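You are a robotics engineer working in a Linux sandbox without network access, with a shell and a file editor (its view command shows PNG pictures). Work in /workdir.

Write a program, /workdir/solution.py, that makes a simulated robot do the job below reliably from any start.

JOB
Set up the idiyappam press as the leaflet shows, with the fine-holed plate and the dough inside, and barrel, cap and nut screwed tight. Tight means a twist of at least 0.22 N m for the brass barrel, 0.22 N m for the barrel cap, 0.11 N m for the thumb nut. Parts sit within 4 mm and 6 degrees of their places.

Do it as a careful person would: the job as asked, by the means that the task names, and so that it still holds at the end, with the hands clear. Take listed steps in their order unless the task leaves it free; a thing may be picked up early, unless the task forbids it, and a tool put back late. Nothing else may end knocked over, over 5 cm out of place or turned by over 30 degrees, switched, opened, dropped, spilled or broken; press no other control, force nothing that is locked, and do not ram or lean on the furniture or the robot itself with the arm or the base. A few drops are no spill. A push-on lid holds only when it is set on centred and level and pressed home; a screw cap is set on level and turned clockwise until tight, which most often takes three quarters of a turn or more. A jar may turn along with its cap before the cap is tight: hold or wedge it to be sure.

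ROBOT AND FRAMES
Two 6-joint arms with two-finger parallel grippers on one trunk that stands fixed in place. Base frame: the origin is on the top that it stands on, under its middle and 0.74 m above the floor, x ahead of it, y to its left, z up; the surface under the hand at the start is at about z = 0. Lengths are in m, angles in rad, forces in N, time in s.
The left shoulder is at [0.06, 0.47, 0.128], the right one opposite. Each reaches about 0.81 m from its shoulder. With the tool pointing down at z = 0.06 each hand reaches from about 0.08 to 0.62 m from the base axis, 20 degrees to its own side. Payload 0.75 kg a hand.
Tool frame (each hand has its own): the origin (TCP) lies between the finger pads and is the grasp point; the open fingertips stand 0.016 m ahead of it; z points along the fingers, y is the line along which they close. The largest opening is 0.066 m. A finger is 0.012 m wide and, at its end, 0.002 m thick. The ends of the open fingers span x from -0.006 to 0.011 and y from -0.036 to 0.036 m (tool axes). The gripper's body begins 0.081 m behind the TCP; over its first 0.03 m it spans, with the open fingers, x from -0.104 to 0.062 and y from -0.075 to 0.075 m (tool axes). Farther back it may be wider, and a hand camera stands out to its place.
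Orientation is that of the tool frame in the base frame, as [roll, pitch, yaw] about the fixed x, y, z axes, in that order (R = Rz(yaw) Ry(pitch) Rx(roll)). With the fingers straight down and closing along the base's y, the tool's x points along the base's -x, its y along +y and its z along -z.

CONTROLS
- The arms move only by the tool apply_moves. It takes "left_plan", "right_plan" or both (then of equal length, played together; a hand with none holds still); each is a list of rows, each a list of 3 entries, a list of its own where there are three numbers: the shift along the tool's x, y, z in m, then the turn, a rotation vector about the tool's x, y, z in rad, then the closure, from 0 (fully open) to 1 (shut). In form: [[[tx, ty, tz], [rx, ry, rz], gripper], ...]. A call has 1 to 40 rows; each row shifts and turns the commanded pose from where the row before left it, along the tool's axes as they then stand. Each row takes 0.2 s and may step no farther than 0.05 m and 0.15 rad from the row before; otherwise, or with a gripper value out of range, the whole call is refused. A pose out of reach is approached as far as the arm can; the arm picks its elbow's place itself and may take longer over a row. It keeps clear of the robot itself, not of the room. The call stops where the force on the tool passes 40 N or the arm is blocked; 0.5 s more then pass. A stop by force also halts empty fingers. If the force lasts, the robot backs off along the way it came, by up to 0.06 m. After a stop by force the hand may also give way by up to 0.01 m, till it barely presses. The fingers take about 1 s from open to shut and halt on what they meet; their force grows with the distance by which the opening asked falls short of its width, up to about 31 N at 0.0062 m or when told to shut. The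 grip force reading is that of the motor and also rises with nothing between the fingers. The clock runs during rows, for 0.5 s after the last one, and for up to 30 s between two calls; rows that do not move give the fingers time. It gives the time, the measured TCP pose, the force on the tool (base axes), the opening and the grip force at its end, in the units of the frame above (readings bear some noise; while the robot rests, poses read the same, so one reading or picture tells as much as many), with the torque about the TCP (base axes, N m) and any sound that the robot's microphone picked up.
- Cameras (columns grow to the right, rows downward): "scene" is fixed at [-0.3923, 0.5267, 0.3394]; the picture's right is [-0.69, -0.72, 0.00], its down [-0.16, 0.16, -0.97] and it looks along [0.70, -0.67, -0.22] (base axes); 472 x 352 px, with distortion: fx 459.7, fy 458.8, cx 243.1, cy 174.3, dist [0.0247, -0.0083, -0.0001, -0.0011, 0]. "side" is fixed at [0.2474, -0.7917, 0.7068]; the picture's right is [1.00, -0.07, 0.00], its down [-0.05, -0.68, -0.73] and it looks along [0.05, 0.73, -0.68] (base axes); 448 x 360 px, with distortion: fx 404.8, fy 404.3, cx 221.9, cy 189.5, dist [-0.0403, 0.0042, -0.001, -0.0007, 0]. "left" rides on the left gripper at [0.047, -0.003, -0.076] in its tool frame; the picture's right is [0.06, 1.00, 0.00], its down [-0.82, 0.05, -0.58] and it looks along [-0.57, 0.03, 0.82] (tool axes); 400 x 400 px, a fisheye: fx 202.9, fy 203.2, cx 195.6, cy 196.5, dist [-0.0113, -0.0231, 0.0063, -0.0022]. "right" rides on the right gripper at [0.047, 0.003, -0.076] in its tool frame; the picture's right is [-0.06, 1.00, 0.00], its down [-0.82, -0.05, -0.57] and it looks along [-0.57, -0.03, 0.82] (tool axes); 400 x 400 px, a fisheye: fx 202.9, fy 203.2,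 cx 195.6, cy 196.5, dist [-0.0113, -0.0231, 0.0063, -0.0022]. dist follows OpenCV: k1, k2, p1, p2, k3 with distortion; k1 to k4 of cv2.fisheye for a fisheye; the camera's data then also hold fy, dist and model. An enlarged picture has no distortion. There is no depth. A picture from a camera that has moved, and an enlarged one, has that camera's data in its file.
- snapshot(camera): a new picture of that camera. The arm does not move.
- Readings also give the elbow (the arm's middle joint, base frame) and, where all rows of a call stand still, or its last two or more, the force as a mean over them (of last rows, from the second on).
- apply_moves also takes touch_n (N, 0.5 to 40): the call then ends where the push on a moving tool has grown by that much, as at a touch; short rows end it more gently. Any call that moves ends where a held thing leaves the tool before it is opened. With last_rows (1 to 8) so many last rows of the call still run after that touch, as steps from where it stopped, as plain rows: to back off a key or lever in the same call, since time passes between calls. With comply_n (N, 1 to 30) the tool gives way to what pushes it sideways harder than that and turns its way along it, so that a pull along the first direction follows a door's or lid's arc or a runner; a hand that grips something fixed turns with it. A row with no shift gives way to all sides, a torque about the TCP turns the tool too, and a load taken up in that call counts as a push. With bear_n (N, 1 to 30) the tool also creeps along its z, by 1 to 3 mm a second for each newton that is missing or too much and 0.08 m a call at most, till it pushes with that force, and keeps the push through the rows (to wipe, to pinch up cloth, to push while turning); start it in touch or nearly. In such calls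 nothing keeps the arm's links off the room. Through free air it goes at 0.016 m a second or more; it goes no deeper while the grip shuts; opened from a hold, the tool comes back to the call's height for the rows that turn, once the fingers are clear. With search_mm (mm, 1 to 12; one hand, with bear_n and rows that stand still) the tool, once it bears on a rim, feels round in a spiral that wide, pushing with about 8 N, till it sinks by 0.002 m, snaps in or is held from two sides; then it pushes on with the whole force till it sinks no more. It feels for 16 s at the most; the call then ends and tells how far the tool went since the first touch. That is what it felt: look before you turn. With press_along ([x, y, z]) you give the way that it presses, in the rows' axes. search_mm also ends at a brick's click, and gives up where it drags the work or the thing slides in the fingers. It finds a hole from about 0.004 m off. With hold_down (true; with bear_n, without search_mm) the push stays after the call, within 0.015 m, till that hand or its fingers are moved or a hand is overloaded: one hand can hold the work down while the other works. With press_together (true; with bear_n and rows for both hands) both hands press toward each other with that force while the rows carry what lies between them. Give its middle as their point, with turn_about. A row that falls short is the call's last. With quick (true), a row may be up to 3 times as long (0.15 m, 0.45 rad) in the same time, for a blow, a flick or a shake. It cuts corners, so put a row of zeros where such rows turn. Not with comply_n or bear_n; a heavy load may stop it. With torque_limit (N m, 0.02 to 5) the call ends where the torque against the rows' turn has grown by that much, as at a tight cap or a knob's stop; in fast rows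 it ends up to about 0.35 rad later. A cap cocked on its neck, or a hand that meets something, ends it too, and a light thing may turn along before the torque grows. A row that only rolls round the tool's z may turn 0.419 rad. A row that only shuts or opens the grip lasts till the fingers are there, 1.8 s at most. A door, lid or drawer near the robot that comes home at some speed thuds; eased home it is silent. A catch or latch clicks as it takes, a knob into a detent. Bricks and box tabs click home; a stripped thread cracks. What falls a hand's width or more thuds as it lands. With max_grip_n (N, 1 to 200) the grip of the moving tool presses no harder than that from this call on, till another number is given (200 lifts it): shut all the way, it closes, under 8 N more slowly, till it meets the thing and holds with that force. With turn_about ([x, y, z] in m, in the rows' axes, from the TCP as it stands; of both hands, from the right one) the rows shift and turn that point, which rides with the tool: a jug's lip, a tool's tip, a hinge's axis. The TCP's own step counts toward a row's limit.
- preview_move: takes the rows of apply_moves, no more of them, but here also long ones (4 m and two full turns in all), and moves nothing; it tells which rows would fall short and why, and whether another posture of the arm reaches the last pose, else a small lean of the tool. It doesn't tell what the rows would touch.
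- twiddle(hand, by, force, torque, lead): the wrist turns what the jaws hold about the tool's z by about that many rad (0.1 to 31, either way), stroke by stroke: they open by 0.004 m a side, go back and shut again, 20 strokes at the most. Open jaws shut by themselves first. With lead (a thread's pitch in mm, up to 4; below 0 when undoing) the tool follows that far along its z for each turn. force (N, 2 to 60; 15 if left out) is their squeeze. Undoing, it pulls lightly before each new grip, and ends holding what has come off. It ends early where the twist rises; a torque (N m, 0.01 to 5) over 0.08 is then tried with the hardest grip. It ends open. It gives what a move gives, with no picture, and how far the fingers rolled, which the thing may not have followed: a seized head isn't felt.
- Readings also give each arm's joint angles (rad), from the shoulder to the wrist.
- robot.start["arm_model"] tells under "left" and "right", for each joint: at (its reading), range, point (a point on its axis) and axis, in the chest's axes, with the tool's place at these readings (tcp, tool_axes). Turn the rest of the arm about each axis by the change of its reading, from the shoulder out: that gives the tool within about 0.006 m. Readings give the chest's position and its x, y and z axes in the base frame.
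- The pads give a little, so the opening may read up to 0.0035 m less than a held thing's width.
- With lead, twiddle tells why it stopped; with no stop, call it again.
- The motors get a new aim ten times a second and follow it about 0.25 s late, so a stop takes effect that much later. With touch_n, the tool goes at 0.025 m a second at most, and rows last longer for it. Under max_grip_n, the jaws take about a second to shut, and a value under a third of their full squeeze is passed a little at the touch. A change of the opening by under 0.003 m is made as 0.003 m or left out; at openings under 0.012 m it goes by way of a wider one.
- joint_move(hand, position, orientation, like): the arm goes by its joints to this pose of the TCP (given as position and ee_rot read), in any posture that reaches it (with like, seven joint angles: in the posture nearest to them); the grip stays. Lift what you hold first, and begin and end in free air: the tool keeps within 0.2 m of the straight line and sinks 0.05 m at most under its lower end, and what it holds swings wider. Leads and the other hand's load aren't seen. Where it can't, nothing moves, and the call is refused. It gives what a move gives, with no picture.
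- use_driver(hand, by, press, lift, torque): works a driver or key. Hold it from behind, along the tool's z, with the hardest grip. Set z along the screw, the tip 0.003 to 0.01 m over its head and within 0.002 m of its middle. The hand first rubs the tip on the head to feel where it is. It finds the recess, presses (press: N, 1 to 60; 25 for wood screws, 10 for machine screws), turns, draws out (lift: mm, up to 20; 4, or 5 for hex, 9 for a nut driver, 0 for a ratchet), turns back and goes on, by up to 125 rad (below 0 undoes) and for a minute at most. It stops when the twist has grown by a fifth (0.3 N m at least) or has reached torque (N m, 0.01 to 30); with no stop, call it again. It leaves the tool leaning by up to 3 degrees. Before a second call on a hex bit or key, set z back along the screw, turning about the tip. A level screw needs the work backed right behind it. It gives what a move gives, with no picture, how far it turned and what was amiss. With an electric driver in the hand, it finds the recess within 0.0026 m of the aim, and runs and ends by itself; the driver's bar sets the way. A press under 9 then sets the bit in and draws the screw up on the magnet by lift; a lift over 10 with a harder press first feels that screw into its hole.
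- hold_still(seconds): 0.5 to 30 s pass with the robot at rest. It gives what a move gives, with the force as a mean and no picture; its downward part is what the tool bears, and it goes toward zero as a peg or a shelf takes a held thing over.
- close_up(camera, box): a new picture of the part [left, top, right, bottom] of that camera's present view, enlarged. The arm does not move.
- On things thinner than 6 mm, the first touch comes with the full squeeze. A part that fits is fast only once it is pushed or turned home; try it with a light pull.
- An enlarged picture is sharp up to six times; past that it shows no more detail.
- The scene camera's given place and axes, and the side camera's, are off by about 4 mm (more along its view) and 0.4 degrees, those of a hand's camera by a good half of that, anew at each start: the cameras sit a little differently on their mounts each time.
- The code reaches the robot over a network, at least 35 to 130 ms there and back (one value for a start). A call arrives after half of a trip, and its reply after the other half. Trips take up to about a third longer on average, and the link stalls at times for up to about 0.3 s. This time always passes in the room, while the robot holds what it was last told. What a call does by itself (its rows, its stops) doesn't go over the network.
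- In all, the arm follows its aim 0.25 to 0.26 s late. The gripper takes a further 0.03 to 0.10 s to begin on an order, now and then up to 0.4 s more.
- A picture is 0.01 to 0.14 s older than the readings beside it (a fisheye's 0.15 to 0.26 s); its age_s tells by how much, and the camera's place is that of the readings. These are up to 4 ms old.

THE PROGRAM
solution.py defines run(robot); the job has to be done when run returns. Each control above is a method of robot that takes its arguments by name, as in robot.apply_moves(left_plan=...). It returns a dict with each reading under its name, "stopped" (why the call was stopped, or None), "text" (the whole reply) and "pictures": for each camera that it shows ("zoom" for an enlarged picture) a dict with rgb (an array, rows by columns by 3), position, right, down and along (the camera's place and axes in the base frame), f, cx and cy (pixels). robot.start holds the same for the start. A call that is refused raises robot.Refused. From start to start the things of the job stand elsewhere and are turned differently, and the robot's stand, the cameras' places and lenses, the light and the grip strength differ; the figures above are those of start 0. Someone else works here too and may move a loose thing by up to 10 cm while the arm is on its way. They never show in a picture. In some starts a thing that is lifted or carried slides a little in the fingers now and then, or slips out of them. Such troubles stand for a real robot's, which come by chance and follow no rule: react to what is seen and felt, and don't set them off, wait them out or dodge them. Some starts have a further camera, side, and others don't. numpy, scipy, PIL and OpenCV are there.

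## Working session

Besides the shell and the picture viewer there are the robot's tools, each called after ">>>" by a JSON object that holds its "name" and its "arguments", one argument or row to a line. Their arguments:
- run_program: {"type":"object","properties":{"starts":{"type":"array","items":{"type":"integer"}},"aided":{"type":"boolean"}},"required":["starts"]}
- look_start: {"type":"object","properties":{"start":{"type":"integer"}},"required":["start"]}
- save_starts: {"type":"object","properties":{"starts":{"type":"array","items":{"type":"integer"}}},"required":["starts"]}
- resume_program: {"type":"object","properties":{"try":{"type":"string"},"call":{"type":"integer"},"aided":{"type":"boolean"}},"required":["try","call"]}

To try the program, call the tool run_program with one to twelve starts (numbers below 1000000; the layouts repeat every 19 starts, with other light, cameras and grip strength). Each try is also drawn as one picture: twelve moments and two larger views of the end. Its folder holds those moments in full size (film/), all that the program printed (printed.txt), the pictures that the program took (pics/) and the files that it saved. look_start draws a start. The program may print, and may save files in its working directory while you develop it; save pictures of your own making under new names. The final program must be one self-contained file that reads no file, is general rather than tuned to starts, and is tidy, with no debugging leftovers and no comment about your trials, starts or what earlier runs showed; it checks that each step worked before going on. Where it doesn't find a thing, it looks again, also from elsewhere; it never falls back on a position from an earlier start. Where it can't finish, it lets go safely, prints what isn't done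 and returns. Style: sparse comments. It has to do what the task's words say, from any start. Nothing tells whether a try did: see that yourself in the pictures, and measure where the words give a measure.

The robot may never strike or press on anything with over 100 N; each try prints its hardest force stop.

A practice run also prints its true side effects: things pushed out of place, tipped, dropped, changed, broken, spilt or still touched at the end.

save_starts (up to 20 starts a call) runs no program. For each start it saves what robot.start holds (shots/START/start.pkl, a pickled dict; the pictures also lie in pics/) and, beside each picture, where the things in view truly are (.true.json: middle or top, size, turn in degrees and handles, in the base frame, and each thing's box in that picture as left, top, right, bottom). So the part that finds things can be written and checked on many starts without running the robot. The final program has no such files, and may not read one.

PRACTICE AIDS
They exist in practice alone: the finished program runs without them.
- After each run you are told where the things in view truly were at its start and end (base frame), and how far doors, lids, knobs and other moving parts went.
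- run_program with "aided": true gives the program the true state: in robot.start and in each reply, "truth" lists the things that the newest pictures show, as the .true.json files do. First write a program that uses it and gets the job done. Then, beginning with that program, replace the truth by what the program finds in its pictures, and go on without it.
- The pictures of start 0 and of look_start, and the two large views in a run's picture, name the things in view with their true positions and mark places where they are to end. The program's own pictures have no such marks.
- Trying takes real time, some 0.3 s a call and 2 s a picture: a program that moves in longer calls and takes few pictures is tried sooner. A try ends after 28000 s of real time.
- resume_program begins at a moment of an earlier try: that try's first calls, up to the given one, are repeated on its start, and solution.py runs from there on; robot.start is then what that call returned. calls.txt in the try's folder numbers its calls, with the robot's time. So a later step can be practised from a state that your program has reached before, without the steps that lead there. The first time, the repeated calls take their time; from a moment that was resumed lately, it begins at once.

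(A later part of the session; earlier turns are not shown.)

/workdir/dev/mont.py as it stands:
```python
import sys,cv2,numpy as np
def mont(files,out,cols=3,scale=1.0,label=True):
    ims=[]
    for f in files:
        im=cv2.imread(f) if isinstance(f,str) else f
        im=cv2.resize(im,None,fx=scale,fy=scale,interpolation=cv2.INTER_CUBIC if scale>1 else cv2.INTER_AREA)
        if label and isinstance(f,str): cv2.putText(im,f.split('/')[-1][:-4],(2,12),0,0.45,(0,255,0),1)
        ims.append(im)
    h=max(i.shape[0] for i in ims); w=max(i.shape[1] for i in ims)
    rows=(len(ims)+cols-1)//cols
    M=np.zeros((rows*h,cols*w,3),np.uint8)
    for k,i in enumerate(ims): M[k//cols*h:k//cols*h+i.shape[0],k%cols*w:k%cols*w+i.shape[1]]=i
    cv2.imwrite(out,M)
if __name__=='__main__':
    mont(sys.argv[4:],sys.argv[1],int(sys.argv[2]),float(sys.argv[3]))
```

```bash
cd /workdir; head -c 14000 runs/004_start0/printed.txt; python3 dev/mont.py /tmp/m.png 4 1 $(ls runs/004_start0/pics/06*.png runs/004_start0/pics/07*.png)
```

```text
/workdir/runs/004_start0 ['.link', 'solution.py', 'printed.txt', 'pics']
['shots', 'solution.py', 'dev', 'pics', 'start0', 'runs']
start 0.0 [0.2927, -0.1981, 0.2983] [-3.131, -0.009, -3.138] [-0.3, 0.7, 0.1] [0.862, 0.033, 0.0, 1.295, 0.002, 1.827, 0.859] None
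(0, 0, 0)x1 (0, 0, 0) 0.50 0.8 [0.2927, -0.1981, 0.2983] [-3.131, -0.009, -3.138] [1.0, -0.3, 0.7] [0.862, 0.033, 0.0, 1.295, 0.002, 1.827, 0.859] None
time_s: 0.8
left_position: [0.347, 0.0637, 0.2279]
left_ee_rot: [3.126, -0.009, 3.138]
left_ft_force: [1.4, -0.9, 0.0]
left_mean force: [0.22, -0.93, 0.61]
left_moment: [0.09, 0.12, 0.02]
left_gripper_width: 0.0659
left_grip_force: 0.0
left_joint angles: [0.956, 0.567, 0.0, 0.738, -0.002, 1.854, 0.951]
left_elbow: [0.182, 0.297, 0.3488]
right_position: [0.2927, -0.1981, 0.2983]
right_ee_rot: [-3.131, -0.009, -3.138]
right_ft_force: [1.0, -0.3, 0.7]
right_mean force: [-0.01, -0.02, 0.19]
right_moment: [0.0, 0.01, 0.01]
right_gripper_width: 0.0659
right_grip_force: 0.1
right_joint angles: [0.862, 0.033, 0.0, 1.295, 0.002, 1.827, 0.859]
right_elbow: [0.1048, -0.4171, 0.426]
right joints allow a turn about the tool's z of: [2.094, -3.84]
chest position: [0.0001, -0.0001, 0.1279]
chest axes: [[1.0, 0.0, 0.0], [0.0, 1.0, 0.0], [0.0, 0.0, 1.0]]
dict_keys(['stopped', 'text', 'time_s', 'left_position', 'left_ee_rot', 'left_ft_force', 'left_mean force', 'left_moment', 'left_gripper_width', 'left_grip_force', 'left_joint angles', 'left_elbow', 'right_position', 'right_ee_rot', 'right_ft_force', 'right_mean force', 'right_moment', 'right_gripper_width', 'right_grip_force', 'right_joint angles', 'right_elbow', "right joints allow a turn about the tool's z of", 'chest position', 'chest axes', 'pictures'])
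(0, 0, 0.02)x5 (0, 0, 0) 0.93 2.4 [0.2923, -0.1979, 0.1958] [-3.124, -0.015, -3.136] [2.7, 3.5, 1.9] [0.864, 0.016, 0.0, 1.66, 0.0, 1.489, 0.859] None
(0, 0, 0)x1 (0, 0, 0) 0.71 3.1 [0.2923, -0.1979, 0.1953] [-3.124, -0.015, -3.136] [3.9, 3.5, 1.8] [0.864, 0.016, 0.0, 1.663, 0.0, 1.487, 0.859] None
(0, 0, 0)x1 (0, 0, 0) 0.80 3.9 [0.2923, -0.198, 0.1953] [-3.124, -0.015, -3.136] [2.9, 4.3, 1.4] [0.864, 0.016, 0.0, 1.663, 0.0, 1.487, 0.859] None
(0, 0, 0)x1 (0, 0, 0) 0.77 4.7 [0.2922, -0.198, 0.1953] [-3.124, -0.015, -3.136] [4.5, 3.3, 1.8] [0.864, 0.016, 0.0, 1.663, 0.0, 1.487, 0.859] None
(0.002, 0, 0)x1 (0, 0, 0) 0.65 5.4 [0.2917, -0.1983, 0.1945] [-3.123, -0.016, -3.137] [3.6, 3.7, 1.9] [0.864, 0.014, 0.0, 1.667, 0.0, 1.485, 0.859] None
(0.002, 0, 0)x1 (0, 0, 0) 1.11 6.2 [0.2901, -0.1986, 0.1948] [-3.123, -0.016, -3.14] [3.3, 4.6, 1.9] [0.867, 0.01, 0.0, 1.67, 0.0, 1.485, 0.864] None
(0.002, 0, 0)x1 (0, 0, 0) 0.74 7.0 [0.2881, -0.1985, 0.1947] [-3.123, -0.016, -3.14] [4.1, 4.6, 0.8] [0.873, 0.005, 0.0, 1.676, 0.0, 1.485, 0.869] None
(0.002, 0, 0)x1 (0, 0, 0) 0.57 7.8 [0.2857, -0.1992, 0.1951] [-3.123, -0.016, -3.138] [3.4, 4.6, 1.8] [0.876, 0.0, 0.0, 1.682, 0.0, 1.485, 0.873] None
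(0.002, 0, 0)x1 (0, 0, 0) 0.76 8.5 [0.2842, -0.1988, 0.1951] [-3.123, -0.016, -3.14] [4.1, 4.7, 2.1] [0.88, -0.003, 0.0, 1.684, 0.0, 1.485, 0.876] None
(0.002, 0, 0)x1 (0, 0, 0) 0.74 9.3 [0.2826, -0.1982, 0.1956] [-3.124, -0.016, -3.14] [3.8, 5.1, 1.5] [0.885, -0.005, 0.0, 1.688, 0.0, 1.485, 0.881] None
(-0.002, 0, 0)x1 (0, 0, 0) 0.71 10.1 [0.2826, -0.1982, 0.1955] [-3.124, -0.016, -3.14] [3.2, 4.2, 1.5] [0.885, -0.007, 0.0, 1.688, 0.0, 1.484, 0.881] None
(-0.002, 0, 0)x1 (0, 0, 0) 0.73 10.8 [0.2826, -0.1982, 0.1956] [-3.124, -0.014, -3.138] [0.6, 0.8, -0.1] [0.885, -0.007, 0.0, 1.688, 0.0, 1.484, 0.88] None
(-0.002, 0, 0)x1 (0, 0, 0) 1.01 11.6 [0.2842, -0.1997, 0.1959] [-3.124, -0.014, -3.138] [-0.9, -0.2, -0.6] [0.878, -0.007, 0.0, 1.688, 0.0, 1.484, 0.874] None
(-0.002, 0, 0)x1 (0, 0, 0) 0.70 12.4 [0.2853, -0.1997, 0.1965] [-3.126, -0.012, -3.136] [-2.0, -1.5, -1.7] [0.876, -0.007, 0.0, 1.684, 0.0, 1.484, 0.869] None
(-0.002, 0, 0)x1 (0, 0, 0) 0.53 13.2 [0.2873, -0.2007, 0.1972] [-3.128, -0.012, -3.138] [-2.3, -3.0, -1.6] [0.869, -0.007, 0.0, 1.682, 0.0, 1.484, 0.864] None
(-0.002, 0, 0)x1 (0, 0, 0) 0.55 13.9 [0.2895, -0.2008, 0.1979] [-3.129, -0.01, -3.138] [-2.5, -3.7, -1.3] [0.866, -0.003, 0.0, 1.677, 0.0, 1.484, 0.86] None
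(0, 0.002, 0)x1 (0, 0, 0) 0.61 14.7 [0.2905, -0.1992, 0.1983] [-3.133, -0.009, -3.138] [-3.1, -4.0, -2.1] [0.866, 0.0, 0.0, 1.67, 0.0, 1.484, 0.86] None
(0, 0.002, 0)x1 (0, 0, 0) 0.72 15.5 [0.2907, -0.1977, 0.1979] [-3.131, -0.009, -3.14] [-2.9, -3.3, -2.5] [0.867, 0.005, 0.0, 1.667, 0.0, 1.484, 0.864] None
(0, 0.002, 0)x1 (0, 0, 0) 0.69 16.2 [0.2919, -0.1954, 0.1984] [-3.134, -0.006, -3.14] [-2.2, -3.1, -1.5] [0.869, 0.01, 0.0, 1.656, 0.0, 1.484, 0.866] None
(0, 0.002, 0)x1 (0, 0, 0) 0.83 17.0 [0.291, -0.1935, 0.1984] [-3.135, -0.007, -3.138] [-3.0, -3.5, -1.4] [0.874, 0.014, 0.0, 1.655, 0.0, 1.484, 0.871] None
(0, 0.002, 0)x1 (0, 0, 0) 0.75 17.8 [0.2916, -0.1916, 0.1974] [-3.133, -0.007, -3.14] [-2.8, -4.0, -1.5] [0.878, 0.021, 0.0, 1.648, 0.0, 1.484, 0.874] None
(0, 0.002, 0)x1 (0, 0, 0) 0.72 18.6 [0.2921, -0.1894, 0.1981] [-3.135, -0.007, -3.138] [-3.1, -3.9, -1.8] [0.88, 0.026, 0.0, 1.641, 0.0, 1.485, 0.876] None
(0, -0.002, 0)x1 (0, 0, 0) 0.46 19.3 [0.2921, -0.1894, 0.1981] [-3.135, -0.007, -3.138] [-0.7, -0.2, -1.5] [0.88, 0.026, 0.0, 1.641, 0.0, 1.485, 0.876] None
(0, -0.002, 0)x1 (0, 0, 0) 0.41 20.1 [0.2919, -0.1897, 0.1976] [-3.133, -0.007, -3.138] [1.4, 2.1, 1.3] [0.88, 0.026, 0.0, 1.642, 0.0, 1.485, 0.876] None
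(0, -0.002, 0)x1 (0, 0, 0) 0.45 20.9 [0.2916, -0.1908, 0.1966] [-3.131, -0.009, -3.136] [3.0, 3.1, 0.9] [0.878, 0.026, 0.0, 1.644, 0.0, 1.485, 0.873] None
(0, -0.002, 0)x1 (0, 0, 0) 0.40 21.6 [0.2919, -0.1929, 0.1945] [-3.124, -0.014, -3.138] [3.6, 4.5, 1.6] [0.873, 0.026, 0.0, 1.653, 0.0, 1.485, 0.867] None
(0, -0.002, 0)x1 (0, 0, 0) 0.99 22.4 [0.2921, -0.1953, 0.1946] [-3.124, -0.014, -3.138] [3.7, 4.3, 0.5] [0.869, 0.023, 0.0, 1.656, 0.0, 1.485, 0.864] None
(0, -0.002, 0)x1 (0, 0, 0) 0.57 23.2 [0.2923, -0.1972, 0.195] [-3.124, -0.014, -3.138] [3.7, 4.1, 1.5] [0.866, 0.017, 0.0, 1.662, 0.0, 1.485, 0.86] None
(0, 0, 0.002)x1 (0, 0, 0) 0.58 24.0 [0.2925, -0.1975, 0.194] [-3.124, -0.014, -3.138] [3.1, 3.5, 1.2] [0.864, 0.017, 0.0, 1.665, 0.0, 1.482, 0.86] None
(0, 0, 0.002)x1 (0, 0, 0) 0.75 24.7 [0.2921, -0.1975, 0.1923] [-3.124, -0.014, -3.138] [3.6, 4.2, 1.1] [0.866, 0.016, 0.0, 1.67, 0.0, 1.477, 0.86] None
(0, 0, 0.002)x1 (0, 0, 0) 0.80 25.5 [0.2919, -0.1979, 0.1904] [-3.124, -0.016, -3.138] [3.6, 4.0, 0.9] [0.866, 0.016, 0.0, 1.677, 0.0, 1.471, 0.86] None
(0, 0, 0.002)x1 (0, 0, 0) 0.57 26.3 [0.2918, -0.1982, 0.1885] [-3.124, -0.016, -3.138] [4.2, 4.0, 1.3] [0.866, 0.016, 0.0, 1.684, 0.0, 1.464, 0.86] None
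(0, 0, 0.002)x1 (0, 0, 0) 0.78 27.1 [0.2918, -0.1983, 0.1866] [-3.126, -0.014, -3.138] [3.6, 3.6, 1.7] [0.864, 0.016, 0.0, 1.691, 0.0, 1.456, 0.86] None
(0, 0, 0.002)x1 (0, 0, 0) 0.94 27.8 [0.2919, -0.1978, 0.1856] [-3.128, -0.013, -3.138] [2.1, 3.3, 1.9] [0.866, 0.016, 0.0, 1.695, 0.0, 1.449, 0.86] None
(0, 0, -0.002)x1 (0, 0, 0) 0.75 28.6 [0.2918, -0.1979, 0.1856] [-3.128, -0.013, -3.138] [1.0, 2.0, -1.0] [0.864, 0.016, 0.0, 1.695, 0.0, 1.449, 0.86] None
(0, 0, -0.002)x1 (0, 0, 0) 0.77 29.4 [0.2916, -0.1985, 0.1856] [-3.126, -0.014, -3.138] [0.9, 0.7, -1.0] [0.864, 0.016, 0.0, 1.695, 0.0, 1.454, 0.86] None
(0, 0, -0.002)x1 (0, 0, 0) 0.74 30.1 [0.2908, -0.1989, 0.1868] [-3.123, -0.016, -3.138] [0.5, 0.1, -2.5] [0.864, 0.016, 0.0, 1.691, 0.0, 1.461, 0.86] None
(0, 0, -0.002)x1 (0, 0, 0) 0.79 30.9 [0.2912, -0.1988, 0.1888] [-3.123, -0.018, -3.138] [-0.4, 0.0, -3.5] [0.864, 0.014, 0.0, 1.686, 0.0, 1.468, 0.86] None
(0, 0, -0.002)x1 (0, 0, 0) 0.75 31.7 [0.2912, -0.199, 0.1905] [-3.121, -0.018, -3.138] [-0.5, -0.1, -2.3] [0.864, 0.014, 0.0, 1.679, 0.0, 1.475, 0.86] None
(0, 0, -0.002)x1 (0, 0, 0) 0.60 32.5 [0.2909, -0.1994, 0.1916] [-3.119, -0.019, -3.138] [0.1, 0.7, -3.9] [0.864, 0.014, 0.0, 1.677, 0.0, 1.48, 0.86] None
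(0.03, 0, 0)x1 (0, 0, 0) 1.01 33.2 [0.2622, -0.199, 0.1953] [-3.122, -0.014, -3.138] [3.2, 3.6, 0.9] [0.93, -0.049, 0.0, 1.738, 0.0, 1.477, 0.925] None
(-0.03, 0, 0)x1 (0, 0, 0) 0.63 34.0 [0.2888, -0.2, 0.1986] [-3.135, -0.007, -3.14] [-3.2, -2.9, -2.5] [0.867, -0.007, 0.0, 1.679, 0.0, 1.482, 0.866] None
(-0.03, 0, 0)x1 (0, 0, 0) 2.02 34.8 [0.3184, -0.1994, 0.1989] [-3.135, -0.007, -3.14] [-3.6, -4.2, -2.6] [0.808, 0.059, 0.0, 1.595, 0.0, 1.497, 0.806] None
(0.03, 0, 0)x1 (0, 0, 0) 0.67 35.5 [0.2927, -0.1968, 0.1955] [-3.123, -0.016, -3.137] [3.6, 4.0, 1.6] [0.866, 0.019, 0.0, 1.656, 0.0, 1.491, 0.859] None
(0, 0.03, 0)x1 (0, 0, 0) 0.66 36.3 [0.2893, -0.1705, 0.1983] [-3.133, -0.007, -3.136] [-2.8, -4.2, -1.7] [0.916, 0.072, 0.0, 1.583, 0.0, 1.499, 0.911] None
(0, -0.03, 0)x1 (0, 0, 0) 0.48 37.1 [0.2908, -0.196, 0.1951] [-3.122, -0.016, -3.14] [3.7, 4.4, 1.1] [0.871, 0.017, 0.0, 1.66, 0.0, 1.489, 0.869] None
(0, -0.03, 0)x1 (0, 0, 0) 0.39 37.9 [0.2917, -0.2253, 0.1967] [-3.124, -0.016, -3.14] [4.5, 2.9, 1.9] [0.813, -0.052, 0.0, 1.738, 0.0, 1.48, 0.81] None
(0, 0.03, 0)x1 (0, 0, 0) 0.62 38.6 [0.2897, -0.2007, 0.198] [-3.133, -0.007, -3.138] [-2.1, -3.1, -1.3] [0.864, -0.007, 0.0, 1.679, 0.0, 1.48, 0.859] None
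(0, 0, 0.03)x1 (0, 0, 0) 0.59 39.4 [0.2908, -0.1992, 0.1735] [-3.138, -0.004, -3.138] [-0.3, 0.1, 2.1] [0.866, 0.007, 0.0, 1.745, 0.0, 1.395, 0.86] None
(0, 0, -0.03)x1 (0, 0, 0) 0.55 40.2 [0.2905, -0.1999, 0.193] [-3.124, -0.016, -3.138] [-0.7, -0.3, -3.1] [0.864, 0.007, 0.0, 1.679, 0.0, 1.478, 0.859] None
(0, 0, -0.03)x1 (0, 0, 0) 0.57 41.0 [0.2914, -0.1993, 0.2208] [-3.121, -0.018, -3.138] [0.2, 0.9, -2.3] [0.864, 0.007, 0.0, 1.587, 0.0, 1.576, 0.859] None
(0, 0, 0.03)x1 (0, 0, 0) 0.57 41.7 [0.2915, -0.1989, 0.1982] [-3.128, -0.013, -3.138] [2.4, 3.1, 1.3] [0.864, 0.007, 0.0, 1.663, 0.0, 1.491, 0.859] None
(0, 0, 0)x1 (0, 0, 0.1) 0.59 42.5 [0.2916, -0.1988, 0.1974] [-3.127, -0.011, 3.047] [-0.2, 0.4, 0.3] [0.864, 0.007, 0.0, 1.665, 0.0, 1.487, 0.956] None
(0, 0, 0)x1 (0, 0, -0.1) 0.55 43.3 [0.2916, -0.1988, 0.1975] [-3.128, -0.01, 3.14] [-1.3, -0.2, -1.7] [0.864, 0.007, 0.0, 1.665, 0.0, 1.487, 0.864] None
(0, 0, 0)x1 (0, 0.1, 0) 0.78 44.0 [0.2907, -0.1998, 0.1985] [-3.133, -0.099, -3.14] [-2.9, -2.5, -2.8] [0.826, 0.038, 0.0, 1.627, 0.068, 1.55, 0.819] None
(0, 0, 0)x1 (0, -0.1, 0) 0.59 44.8 [0.2922, -0.1978, 0.1951] [-3.128, -0.024, -3.138] [3.7, 4.7, 1.5] [0.859, 0.017, 0.0, 1.66, 0.01, 1.491, 0.853] None
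(0, 0, 0)x1 (0.1, 0, 0) 0.62 45.6 [0.2908, -0.2003, 0.1987] [-3.042, -0.007, 3.14] [-2.9, -3.6, -1.1] [0.894, 0.044, 0.0, 1.62, -0.056, 1.56, 0.897] None
(0, 0, 0)x1 (-0.1, 0, 0) 0.55 46.4 [0.2923, -0.1985, 0.1956] [-3.117, -0.016, -3.135] [3.2, 3.6, 2.2] [0.864, 0.017, 0.0, 1.66, -0.003, 1.494, 0.859] None
hold 48.9 [0.2919, -0.1983, 0.1955] [-3.121, -0.018, -3.134] [4.3, 4.4, 1.0] [0.864, 0.016, 0.0, 1.662, 0.0, 1.492, 0.857] None
right hand would fall short: row 1 (row 1: joint 5 at its end (1 is at the shoulder); short by 0.115 m and 0.0 rad; no clear posture reaches the last pose from here) dict_keys(['stopped', 'text', 'right hand would fall short', 'pictures'])
0.5842087268829346 taken dict_keys(['stopped', 'text', 'taken', 'pictures'])
[0, 0, 400, 400] 0.46 times; it has an f, cx and cy of its own 93.3 199.8 199.8 (400, 400, 3) 0.5397434234619141
[150, 150, 250, 250] 3.81 times; it has an f, cx and cy of its own 773.8 181.4 185.2 (400, 400, 3) 0.4694557189941406
[180, 180, 220, 220] 7.35 times; it has an f, cx and cy of its own 1492.2 167.2 174.1 (400, 400, 3) 0.4644806385040283
[190, 190, 210, 210] 7.35 times; it has an f, cx and cy of its own 1492.2 167.2 173.6 (400, 400, 3) 0.45458412170410156
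[150, 50, 250, 150] 2.84 times; it has an f, cx and cy of its own 575.6 182.8 533.9 (400, 400, 3) 0.446483850479126
[160, 60, 240, 140] 3.66 times; it has an f, cx and cy of its own 742.4 179.4 612.1 (400, 400, 3) 0.42253661155700684
[180, 80, 220, 120] 7.35 times; it has an f, cx and cy of its own 1492.2 162.3 984.0 (400, 400, 3) 0.3755838871002197
[195, 95, 205, 105] 7.35 times; it has an f, cx and cy of its own 1492.2 164.3 971.2 (400, 400, 3) 0.4184987545013428
[100, 100, 300, 300] 1.62 times; it has an f, cx and cy of its own 329.5 188.9 191.1 (400, 400, 3) 0.4724581241607666
[100, 150, 300, 250] 1.77 times; it has an f, cx and cy of its own 359.9 189.2 192.3 (400, 400, 3) 0.4157841205596924
[250, 180, 290, 220] 7.35 times; it has an f, cx and cy of its own 1492.2 -383.9 171.7 (400, 400, 3) 0.542813777923584ls: cannot access 'runs/004_start0/pics/06*.png': No such file or directory
```

View /tmp/m.png

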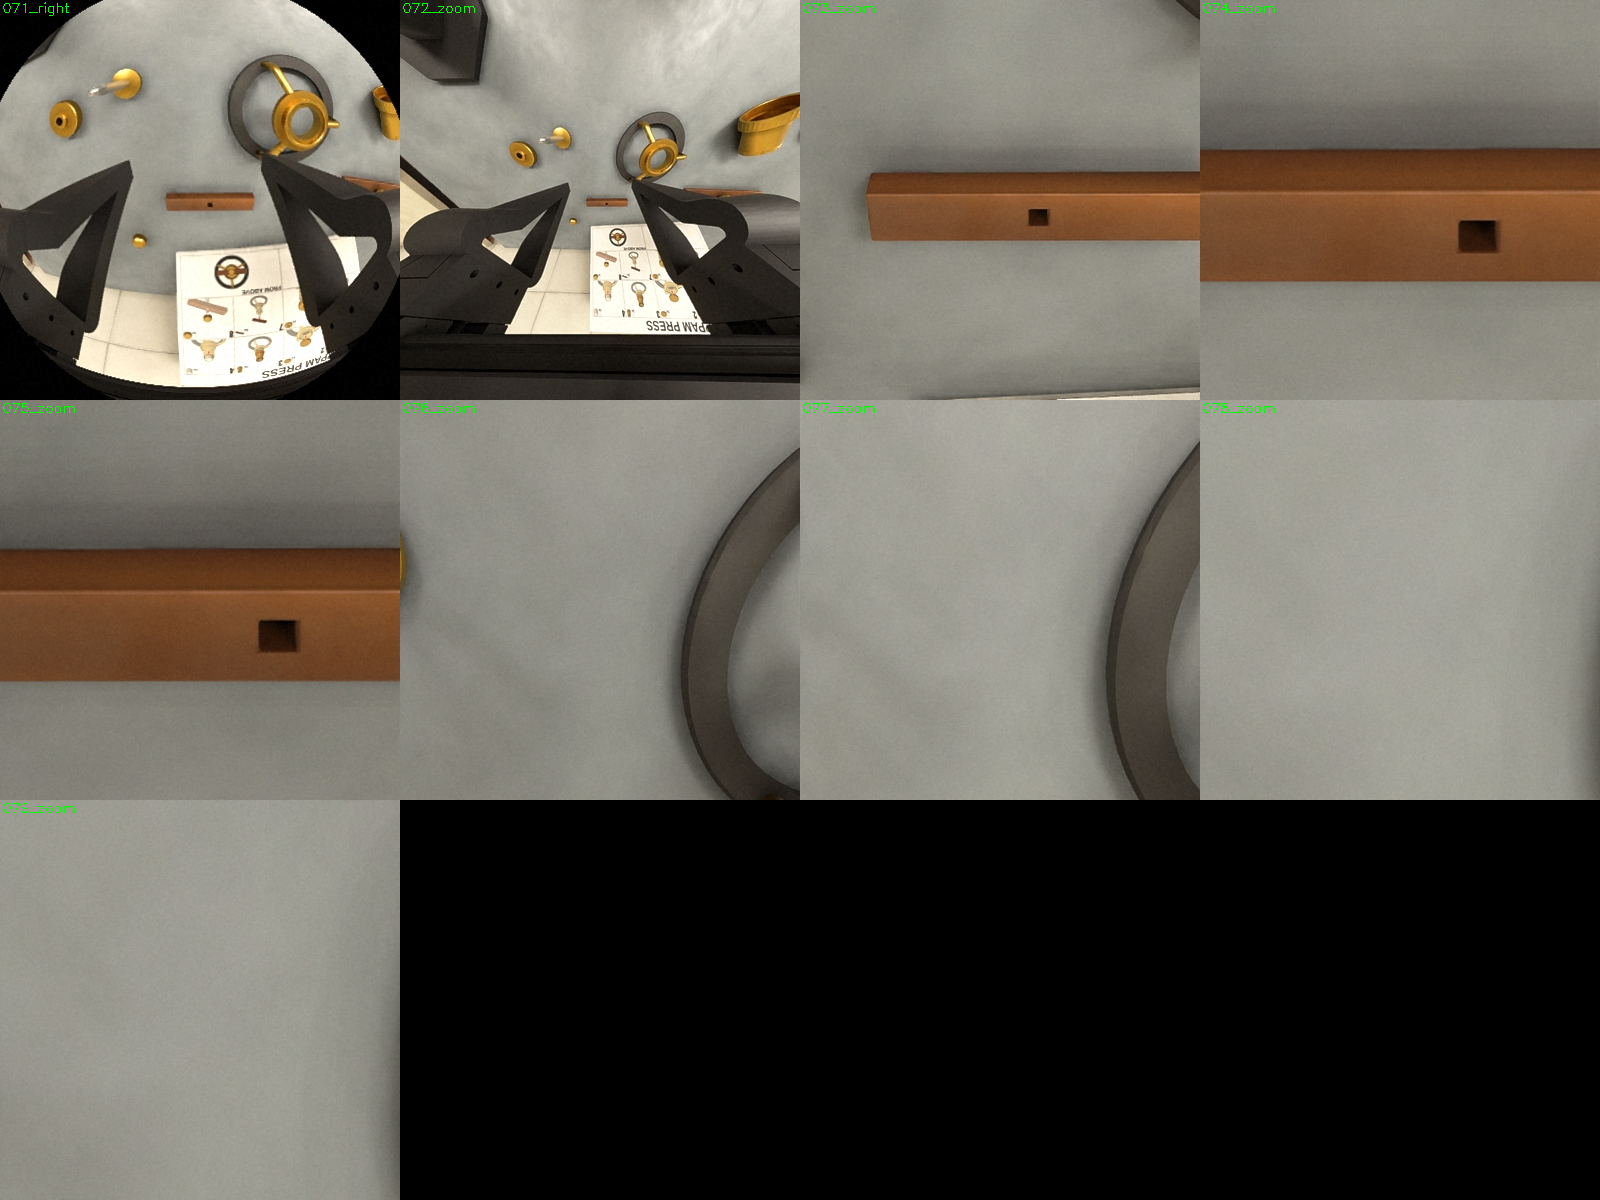

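```bash
cd /workdir; df -h . | tail -1; mkdir -p src; cat > dev/kin0.py <<'E'
import numpy as np, pickle, os, time
from scipy.spatial.transform import Rotation as Rot
def rx(a): c,s=np.cos(a),np.sin(a); return np.array([[1,0,0],[0,c,-s],[0,s,c]])
def ry(a): c,s=np.cos(a),np.sin(a); return np.array([[c,0,s],[0,1,0],[-s,0,c]])
def rz(a): c,s=np.cos(a),np.sin(a); return np.array([[c,-s,0],[s,c,0],[0,0,1]])
def pose(p=(0,0,0),R=None):
    T=np.eye(4); T[:3,3]=p
    if R is not None: T[:3,:3]=R
    return T
def inv(T):
    R=T[:3,:3].T; return pose(-R@T[:3,3],R)
def rv(R): return Rot.from_matrix(R).as_rotvec()
def ex(w): return Rot.from_rotvec(w).as_matrix()
L1,L2,L3,A1=0.3059,0.300,0.1997,0.196
SG={'left':-1,'right':1}
def shoulder(h): return np.array([0.06,-0.47*SG[h],0.128])
def fk(h,q):
    s=SG[h]; B=rz(s*q[0]); F=B@ry(q[1]+q[2])
    e=shoulder(h)+B@ry(q[1]+A1)[:,2]*L1; w=e+F[:,2]*L2
    R=F@rz(s*q[3])@ry(q[4])@rz(s*q[5])
    return pose(w+R[:,2]*L3,R)
def ik(h,T,flip=False):
    s=SG[h]; w=T[:3,3]-T[:3,2]*L3-shoulder(h); d=np.linalg.norm(w)
    c=(d*d-L1*L1-L2*L2)/(2*L1*L2)
    if abs(c)>1: return None
    b=np.arccos(c); a=np.arctan2(np.hypot(w[0],w[1]),w[2])-np.arctan2(L2*np.sin(b),L1+L2*c)
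    ph=np.arctan2(w[1],w[0]); M=(rz(ph)@ry(a+b)).T@T[:3,:3]
    k=-1 if flip else 1
    q5=k*np.arccos(np.clip(M[2,2],-1,1)); q4=np.arctan2(k*M[1,2],k*M[0,2]); q6=np.arctan2(k*M[2,1],-k*M[2,0])
    return np.array([s*ph,a-A1,b+A1,s*q4,q5,s*q6])
def readT(r,h): return pose(r[h+'_position'],Rot.from_euler('xyz',r[h+'_ee_rot']).as_matrix())
def readq(r,h): return np.array(r[h+'_joint angles'])[[0,1,3,4,5,6]]
class Log:
    def __init__(s,robot): s.r=robot; s.log=[]; s.start=robot.start; s.Refused=robot.Refused; s._add('start',{},robot.start)
    def _add(s,n,k,r):
        d={a:b for a,b in r.items() if a!='pictures'}; d['pictures']={}
        for c,p in r.get('pictures',{}).items():
            f=sorted((x for x in os.listdir('pics') if x.endswith('_'+c+'.png')),key=lambda x:int(x.split('_')[0]))
            d['pictures'][c]=dict({a:b for a,b in p.items() if a!='rgb'},file=f[-1] if f else None)
        s.log.append((n,k,d))
    def __getattr__(s,n):
        def f(**k):
            r=getattr(s.r,n)(**k); s._add(n,k,r); return r
        return f
    def save(s): pickle.dump(s.log,open('log.pkl','wb'))
class Arm0:
    def __init__(s,robot,h): s.robot=robot; s.h=h; s.cmd=readT(robot.start,h); s.r=robot.start; s.g=0.0
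    def rows(s,Ts):
        out=[]
        for T in Ts:
            D=inv(s.cmd)@T; out.append([D[:3,3].tolist(),rv(D[:3,:3]).tolist(),s.g]); s.cmd=T
        return out
    def play(s,Ts,**k):
        rows=s.rows(Ts)
        for i in range(0,len(rows),40):
            s.r=s.robot.apply_moves(**{s.h+'_plan':rows[i:i+40]},**k)
            if s.r['stopped']: print('STOP',s.r['stopped']); s.cmd=readT(s.r,s.h); break
            if 'out of reach' in s.r['text']: print(s.r['text'])
        return s.r
    def line(s,T,step=0.03,still=0,**k):
        w=rv(s.cmd[:3,:3].T@T[:3,:3]); d=T[:3,3]-s.cmd[:3,3]
        n=int(max(1,np.ceil(np.linalg.norm(d)/step),np.ceil(np.linalg.norm(w)/0.14)))
        return s.play([pose(s.cmd[:3,3]+d*t,s.cmd[:3,:3]@ex(w*t)) for t in np.arange(1,n+1)/n]+[T]*still,**k)
    def joint(s,T,still=0,flip=False):
        q0=readq(s.r,s.h); qa=min([q for q in (ik(s.h,s.cmd,f) for f in (0,1)) if q is not None] or [q0],key=lambda q:np.abs(q-q0).sum()); q1=ik(s.h,T,flip)
        n=1
        while True:
            Ts=[s.cmd]+[fk(s.h,qa+(q1-qa)*t) for t in np.arange(1,n+1)/n]
            if all(np.linalg.norm(a[:3,3]-b[:3,3])<0.04 and np.linalg.norm(rv(a[:3,:3].T@b[:3,:3]))<0.145 for a,b in zip(Ts,Ts[1:])): break
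            n+=1
            if n>200: raise Exception('path')
        return s.play(Ts[1:]+[T]*still)
def camT(p): return pose(p['position'],Rot.from_matrix(np.array([p['right'],p['down'],p['along']]).T).as_matrix())
def fish(p,Pc):
    Pc=np.atleast_2d(Pc); r=np.hypot(Pc[:,0],Pc[:,1])+1e-12; th=np.arctan2(r,Pc[:,2]); k=p['dist']
    d=th*(1+k[0]*th**2+k[1]*th**4+k[2]*th**6+k[3]*th**8)/r
    return np.c_[p['cx']+p['f']*d*Pc[:,0],p['cy']+p['fy']*d*Pc[:,1]]
E
cat > dev/t1.py <<'E'
import sys; sys.path.insert(0,'/workdir/dev')
from kin0 import *
for s in range(19):
    d=pickle.load(open(f'/workdir/shots/{s}/start.pkl','rb'))
    for h in ('left','right'):
        T=readT(d,h); q=readq(d,h); D=inv(fk(h,q))@T; C=inv(T)@camT(d['pictures'][h]); p=d['pictures'][h]
        print(s,h,np.round(D[:3,3]*1e3,1),np.round(rv(D[:3,:3]),3),np.round(C[:3,3]*1e3,1),np.round(np.degrees(rv(C[:3,:3])),1),p['f'],p['cx'],p['cy'],p['rgb'].shape,p['model'],np.round(ik(h,T)-q,3))
E
python3 dev/t1.py
```

```text
/dev/vda        252G  1.4G   80G   2% /
0 left [ 0.3 -0.3  0.3] [0.001 0.001 0.001] [ 47.9  -2.7 -75.4] [-28.2 -26.4  83.6] 202.9 195.6 196.5 (400, 400, 3) fisheye [ 0.    -0.     0.001  0.001 -0.001  0.   ]
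0 right [ 0.  -0.1  0.1] [ 0.002 -0.001 -0.   ] [ 47.3   2.  -75.9] [-26.9 -28.5  90.3] 202.9 195.6 196.5 (400, 400, 3) fisheye [ 0.001  0.     0.    -0.002  0.     0.   ]
1 left [ 0.1 -0.2  0.2] [ 0.    -0.001 -0.   ] [ 47.6  -2.  -75.2] [-28.2 -26.4  83.7] 202.9 195.6 196.5 (400, 400, 3) fisheye [ 0.001 -0.     0.001 -0.    -0.001  0.001]
1 right [-0.4 -0.3  0.2] [ 0.    -0.001  0.002] [ 48.1   2.2 -75.8] [-26.9 -28.6  90.2] 202.9 195.6 196.5 (400, 400, 3) fisheye [-0.001 -0.001  0.001 -0.001 -0.002  0.001]
2 left [-0.5  0.4  0.2] [-0.003 -0.002 -0.   ] [ 46.2  -2.  -75.4] [-28.  -26.5  83.5] 202.9 195.6 196.5 (400, 400, 3) fisheye [-0.     0.001 -0.001 -0.003  0.001 -0.001]
2 right [-0.3 -0.   0.1] [ 0.001 -0.002 -0.001] [ 48.    4.2 -76.2] [-26.9 -28.6  90.2] 202.9 195.6 196.5 (400, 400, 3) fisheye [ 0.     0.     0.    -0.001 -0.002 -0.   ]
3 left [-0.2 -0.  -0.3] [ 0.002 -0.002 -0.001] [ 48.1  -2.3 -75.2] [-28.1 -26.4  83.6] 202.9 195.6 196.5 (400, 400, 3) fisheye [-0.    -0.001  0.001 -0.    -0.002  0.001]
3 right [ 0.2 -0.4 -0. ] [ 0.001 -0.001 -0.001] [ 48.2   1.8 -76. ] [-26.8 -28.5  90.2] 202.9 195.6 196.5 (400, 400, 3) fisheye [ 0.    -0.001  0.001 -0.001 -0.    -0.001]
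4 left [-0.1 -0.1 -0.1] [ 0.002 -0.002 -0.001] [ 46.6  -1.6 -75.6] [-28.1 -26.4  83.5] 202.9 195.6 196.5 (400, 400, 3) fisheye [ 0.    -0.001  0.001 -0.    -0.002  0.002]
4 right [-0.1  0.2  0.2] [-0. -0.  0.] [ 48.3   4.2 -76.1] [-26.9 -28.5  90.2] 202.9 195.6 196.5 (400, 400, 3) fisheye [ 0.     0.     0.    -0.    -0.001  0.   ]
5 left [-0.2  0.2  0.5] [ 0.001 -0.    -0.001] [ 46.3  -1.9 -75.7] [-28.1 -26.4  83.6] 202.9 195.6 196.5 (400, 400, 3) fisheye [-0.001 -0.001  0.004 -0.    -0.003  0.001]
5 right [-0.2  0.  -0.2] [-0.001 -0.001  0.001] [ 48.3   4.  -76. ] [-26.8 -28.6  90.2] 202.9 195.6 196.5 (400, 400, 3) fisheye [-0.    -0.    -0.001 -0.    -0.001  0.001]
6 left [-0.3  0.2  0.4] [-0.001 -0.    -0.001] [ 46.2  -2.7 -75.1] [-28.  -26.4  83.6] 202.9 195.6 196.5 (400, 400, 3) fisheye [-0.001 -0.     0.002 -0.    -0.001  0.001]
6 right [-0.1 -0.  -0.5] [ 0.    -0.001  0.   ] [ 47.    3.8 -75.7] [-27.  -28.6  90.2] 202.9 195.6 196.5 (400, 400, 3) fisheye [ 0.001  0.    -0.002 -0.001  0.001  0.001]
7 left [0.4 0.2 0.6] [ 0.     0.003 -0.001] [ 46.8  -4.  -75.5] [-28.1 -26.5  83.8] 202.9 195.6 196.5 (400, 400, 3) fisheye [-0.001 -0.     0.002  0.     0.     0.   ]
7 right [-0.4 -0.1  0.3] [ 0.001 -0.     0.002] [ 45.5   2.5 -76. ] [-26.9 -28.6  90.3] 202.9 195.6 196.5 (400, 400, 3) fisheye [-0.     0.001  0.    -0.001 -0.001  0.002]
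8 left [ 0.2 -0.2  0.2] [-0.    -0.     0.001] [ 48.3  -3.1 -75.3] [-28.1 -26.5  83.6] 202.9 195.6 196.5 (400, 400, 3) fisheye [ 0.001  0.     0.001 -0.    -0.     0.   ]
8 right [ 0.4  0.3 -0.1] [ 0.    -0.002 -0.001] [ 46.9   1.3 -76.1] [-26.9 -28.6  90.3] 202.9 195.6 196.5 (400, 400, 3) fisheye [ 0.002 -0.001  0.    -0.001 -0.001  0.001]
9 left [-0.3  0.5 -0.2] [ 0.001 -0.001 -0.001] [ 46.4  -2.3 -75.5] [-28.1 -26.5  83.6] 202.9 195.6 196.5 (400, 400, 3) fisheye [-0.001 -0.002  0.002 -0.001 -0.002  0.   ]
9 right [-0.1 -0.   0.4] [ 0. -0.  0.] [ 48.    3.8 -76.1] [-26.8 -28.6  90.2] 202.9 195.6 196.5 (400, 400, 3) fisheye [ 0.     0.     0.001 -0.001 -0.001  0.   ]
10 left [0.  0.4 0.4] [-0.001 -0.    -0.001] [ 47.4  -2.3 -75.7] [-28.1 -26.4  83.7] 202.9 195.6 196.5 (400, 400, 3) fisheye [-0.001 -0.001  0.002 -0.001 -0.002  0.   ]
10 right [-0.5  0.1  0. ] [ 0.001 -0.001  0.   ] [ 48.    3.  -75.9] [-26.9 -28.5  90.3] 202.9 195.6 196.5 (400, 400, 3) fisheye [ 0.001  0.001 -0.001 -0.001 -0.001  0.001]
11 left [-0.1  0.1  0.2] [ 0.001 -0.001 -0.001] [ 46.7  -3.6 -75.5] [-28.  -26.5  83.7] 202.9 195.6 196.5 (400, 400, 3) fisheye [-0.001 -0.001  0.002  0.    -0.002  0.001]
11 right [ 0.2  0.3 -0.2] [ 0.001 -0.    -0.   ] [ 45.5   2.9 -75.8] [-26.9 -28.6  90.2] 202.9 195.6 196.5 (400, 400, 3) fisheye [ 0.001  0.001 -0.003 -0.001  0.002  0.001]
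12 left [-0.   0.2 -0.4] [ 0.001 -0.001 -0.001] [ 47.3  -2.  -75.6] [-28.1 -26.4  83.6] 202.9 195.6 196.5 (400, 400, 3) fisheye [ 0.    -0.003  0.004 -0.001 -0.002  0.001]
12 right [-0.3 -0.1  0.1] [ 0.001 -0.002  0.   ] [ 48.1   2.5 -76. ] [-26.9 -28.5  90.3] 202.9 195.6 196.5 (400, 400, 3) fisheye [ 0.001  0.    -0.    -0.002 -0.001  0.   ]
13 left [ 0.4  0.3 -0.2] [-0.     0.001 -0.001] [ 48.   -2.6 -75.3] [-28.2 -26.5  83.6] 202.9 195.6 196.5 (400, 400, 3) fisheye [ 0.    -0.001  0.002  0.     0.     0.002]
13 right [0.2 0.2 0.5] [ 0.001  0.    -0.001] [ 47.7   1.3 -75.9] [-27.  -28.6  90.2] 202.9 195.6 196.5 (400, 400, 3) fisheye [ 0.001  0.     0.001 -0.    -0.001  0.   ]
14 left [-0.2  0.1  0.3] [ 0.     0.001 -0.001] [ 46.4  -3.7 -75.7] [-28.1 -26.6  83.6] 202.9 195.6 196.5 (400, 400, 3) fisheye [-0.001  0.     0.001  0.001 -0.001  0.001]
14 right [-0.2 -0.1  0.2] [0.    0.    0.001] [ 45.9   3.5 -76.2] [-26.9 -28.6  90.2] 202.9 195.6 196.5 (400, 400, 3) fisheye [-0.001  0.     0.    -0.    -0.     0.001]
15 left [-0.2  0.3  0.3] [-0.002 -0.002 -0.002] [ 46.6  -1.9 -75.3] [-28.  -26.4  83.7] 202.9 195.6 196.5 (400, 400, 3) fisheye [ 0.    -0.002  0.005 -0.003 -0.002  0.001]
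15 right [ 0.1 -0.4  0.3] [0.    0.001 0.   ] [ 48.1   3.5 -76. ] [-26.8 -28.6  90.3] 202.9 195.6 196.5 (400, 400, 3) fisheye [-0.001 -0.001  0.002  0.    -0.001 -0.001]
16 left [-0.4  0.3  0.1] [ 0.001 -0.001  0.   ] [ 47.8  -3.6 -75.6] [-28.2 -26.4  83.6] 202.9 195.6 196.5 (400, 400, 3) fisheye [-0.001 -0.002  0.004  0.    -0.003 -0.001]
16 right [0.2 0.  0.3] [ 0.002 -0.     0.001] [ 45.8   1.7 -75.8] [-27.  -28.4  90.2] 202.9 195.6 196.5 (400, 400, 3) fisheye [ 0.001  0.     0.001 -0.002  0.     0.002]
17 left [-0.  -0.4  0. ] [ 0.    -0.001 -0.001] [ 45.8  -1.8 -75.5] [-28.1 -26.4  83.6] 202.9 195.6 196.5 (400, 400, 3) fisheye [ 0.001  0.001 -0.001 -0.001 -0.     0.001]
17 right [ 0.3  0.1 -0.1] [-0.001  0.     0.001] [ 47.9   4.3 -75.9] [-26.9 -28.5  90.2] 202.9 195.6 196.5 (400, 400, 3) fisheye [ 0.    -0.001  0.001  0.001 -0.001  0.002]
18 left [0.3 0.1 0.5] [-0.001  0.001 -0.002] [ 47.8  -2.6 -75.9] [-28.1 -26.5  83.7] 202.9 195.6 196.5 (400, 400, 3) fisheye [ 0.    -0.     0.002  0.    -0.     0.003]
18 right [-0.1 -0.  -0.2] [-0.001 -0.002  0.001] [ 47.3   1.9 -75.9] [-26.8 -28.5  90.3] 202.9 195.6 196.5 (400, 400, 3) fisheye [ 0.    -0.001  0.001 -0.001 -0.002  0.001]
```

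```bash
cd /workdir; cat > solution.py <<'E'
import sys; sys.path.insert(0,'/workdir/dev')
from kin0 import *
def box_for(p,Tc,c,rad):
    P=c+rad*np.array([[i,j,k*0.5] for i in(-1,0,1) for j in(-1,0,1) for k in(-1,1) if i*j==0])
    uv=fish(p,(P-Tc[:3,3])@Tc[:3,:3]); lo=np.clip(uv.min(0),0,390); hi=np.clip(uv.max(0),10,400)
    return [int(lo[0]),int(lo[1]),int(hi[0]),int(hi[1])]
def run(robot):
    robot=Log(robot)
    try: go(robot)
    finally: robot.save()
def go(robot):
    print(robot.start['truth'])
    tr={t['name']:t for t in robot.start['truth']}
    S=np.array(tr['press stand']['centre']); rng=np.random.default_rng(1)
    A={h:Arm0(robot,h) for h in SG}
    park={h:pose([0.3,-0.5*SG[h],0.24],ry(np.pi)) for h in SG}
    for h in SG: A[h].joint(park[h])
    for h in SG:
        a=A[h]; n=0
        while n<30:
            p=np.r_[S[:2]+rng.uniform(-0.12,0.12,2),rng.uniform(0.15,0.27)]
            if p[0]<0.17 or p[0]>0.36: continue
            az=np.arctan2(*(p-shoulder(h))[1::-1]); tilt=0 if n%2 else 0.6
            R=ex(np.r_[rng.uniform(-1,1,2)*tilt,0])@rz(az)@ry(np.pi)@rz(rng.uniform(-2.6,2.6))
            T=pose(p,R); q=ik(h,T)
            if q is None or q[4]>2.1 or q[4]<0.4 or q[2]<0.35 or abs(q[5])>2.9: continue
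            d=R.T@(S-(p+R@[0.047,0,-0.076])); d/=np.linalg.norm(d)
            if not(-0.35<d[0]<0.3 and abs(d[1])<0.4): continue
            a.joint(T,still=2); n+=1
            pic=robot.snapshot(camera=h)['pictures'][h]
            robot.close_up(camera=h,box=box_for(pic,camT(pic),S,0.105))
        a.joint(park[h])
E
```

```text
(no output)
```

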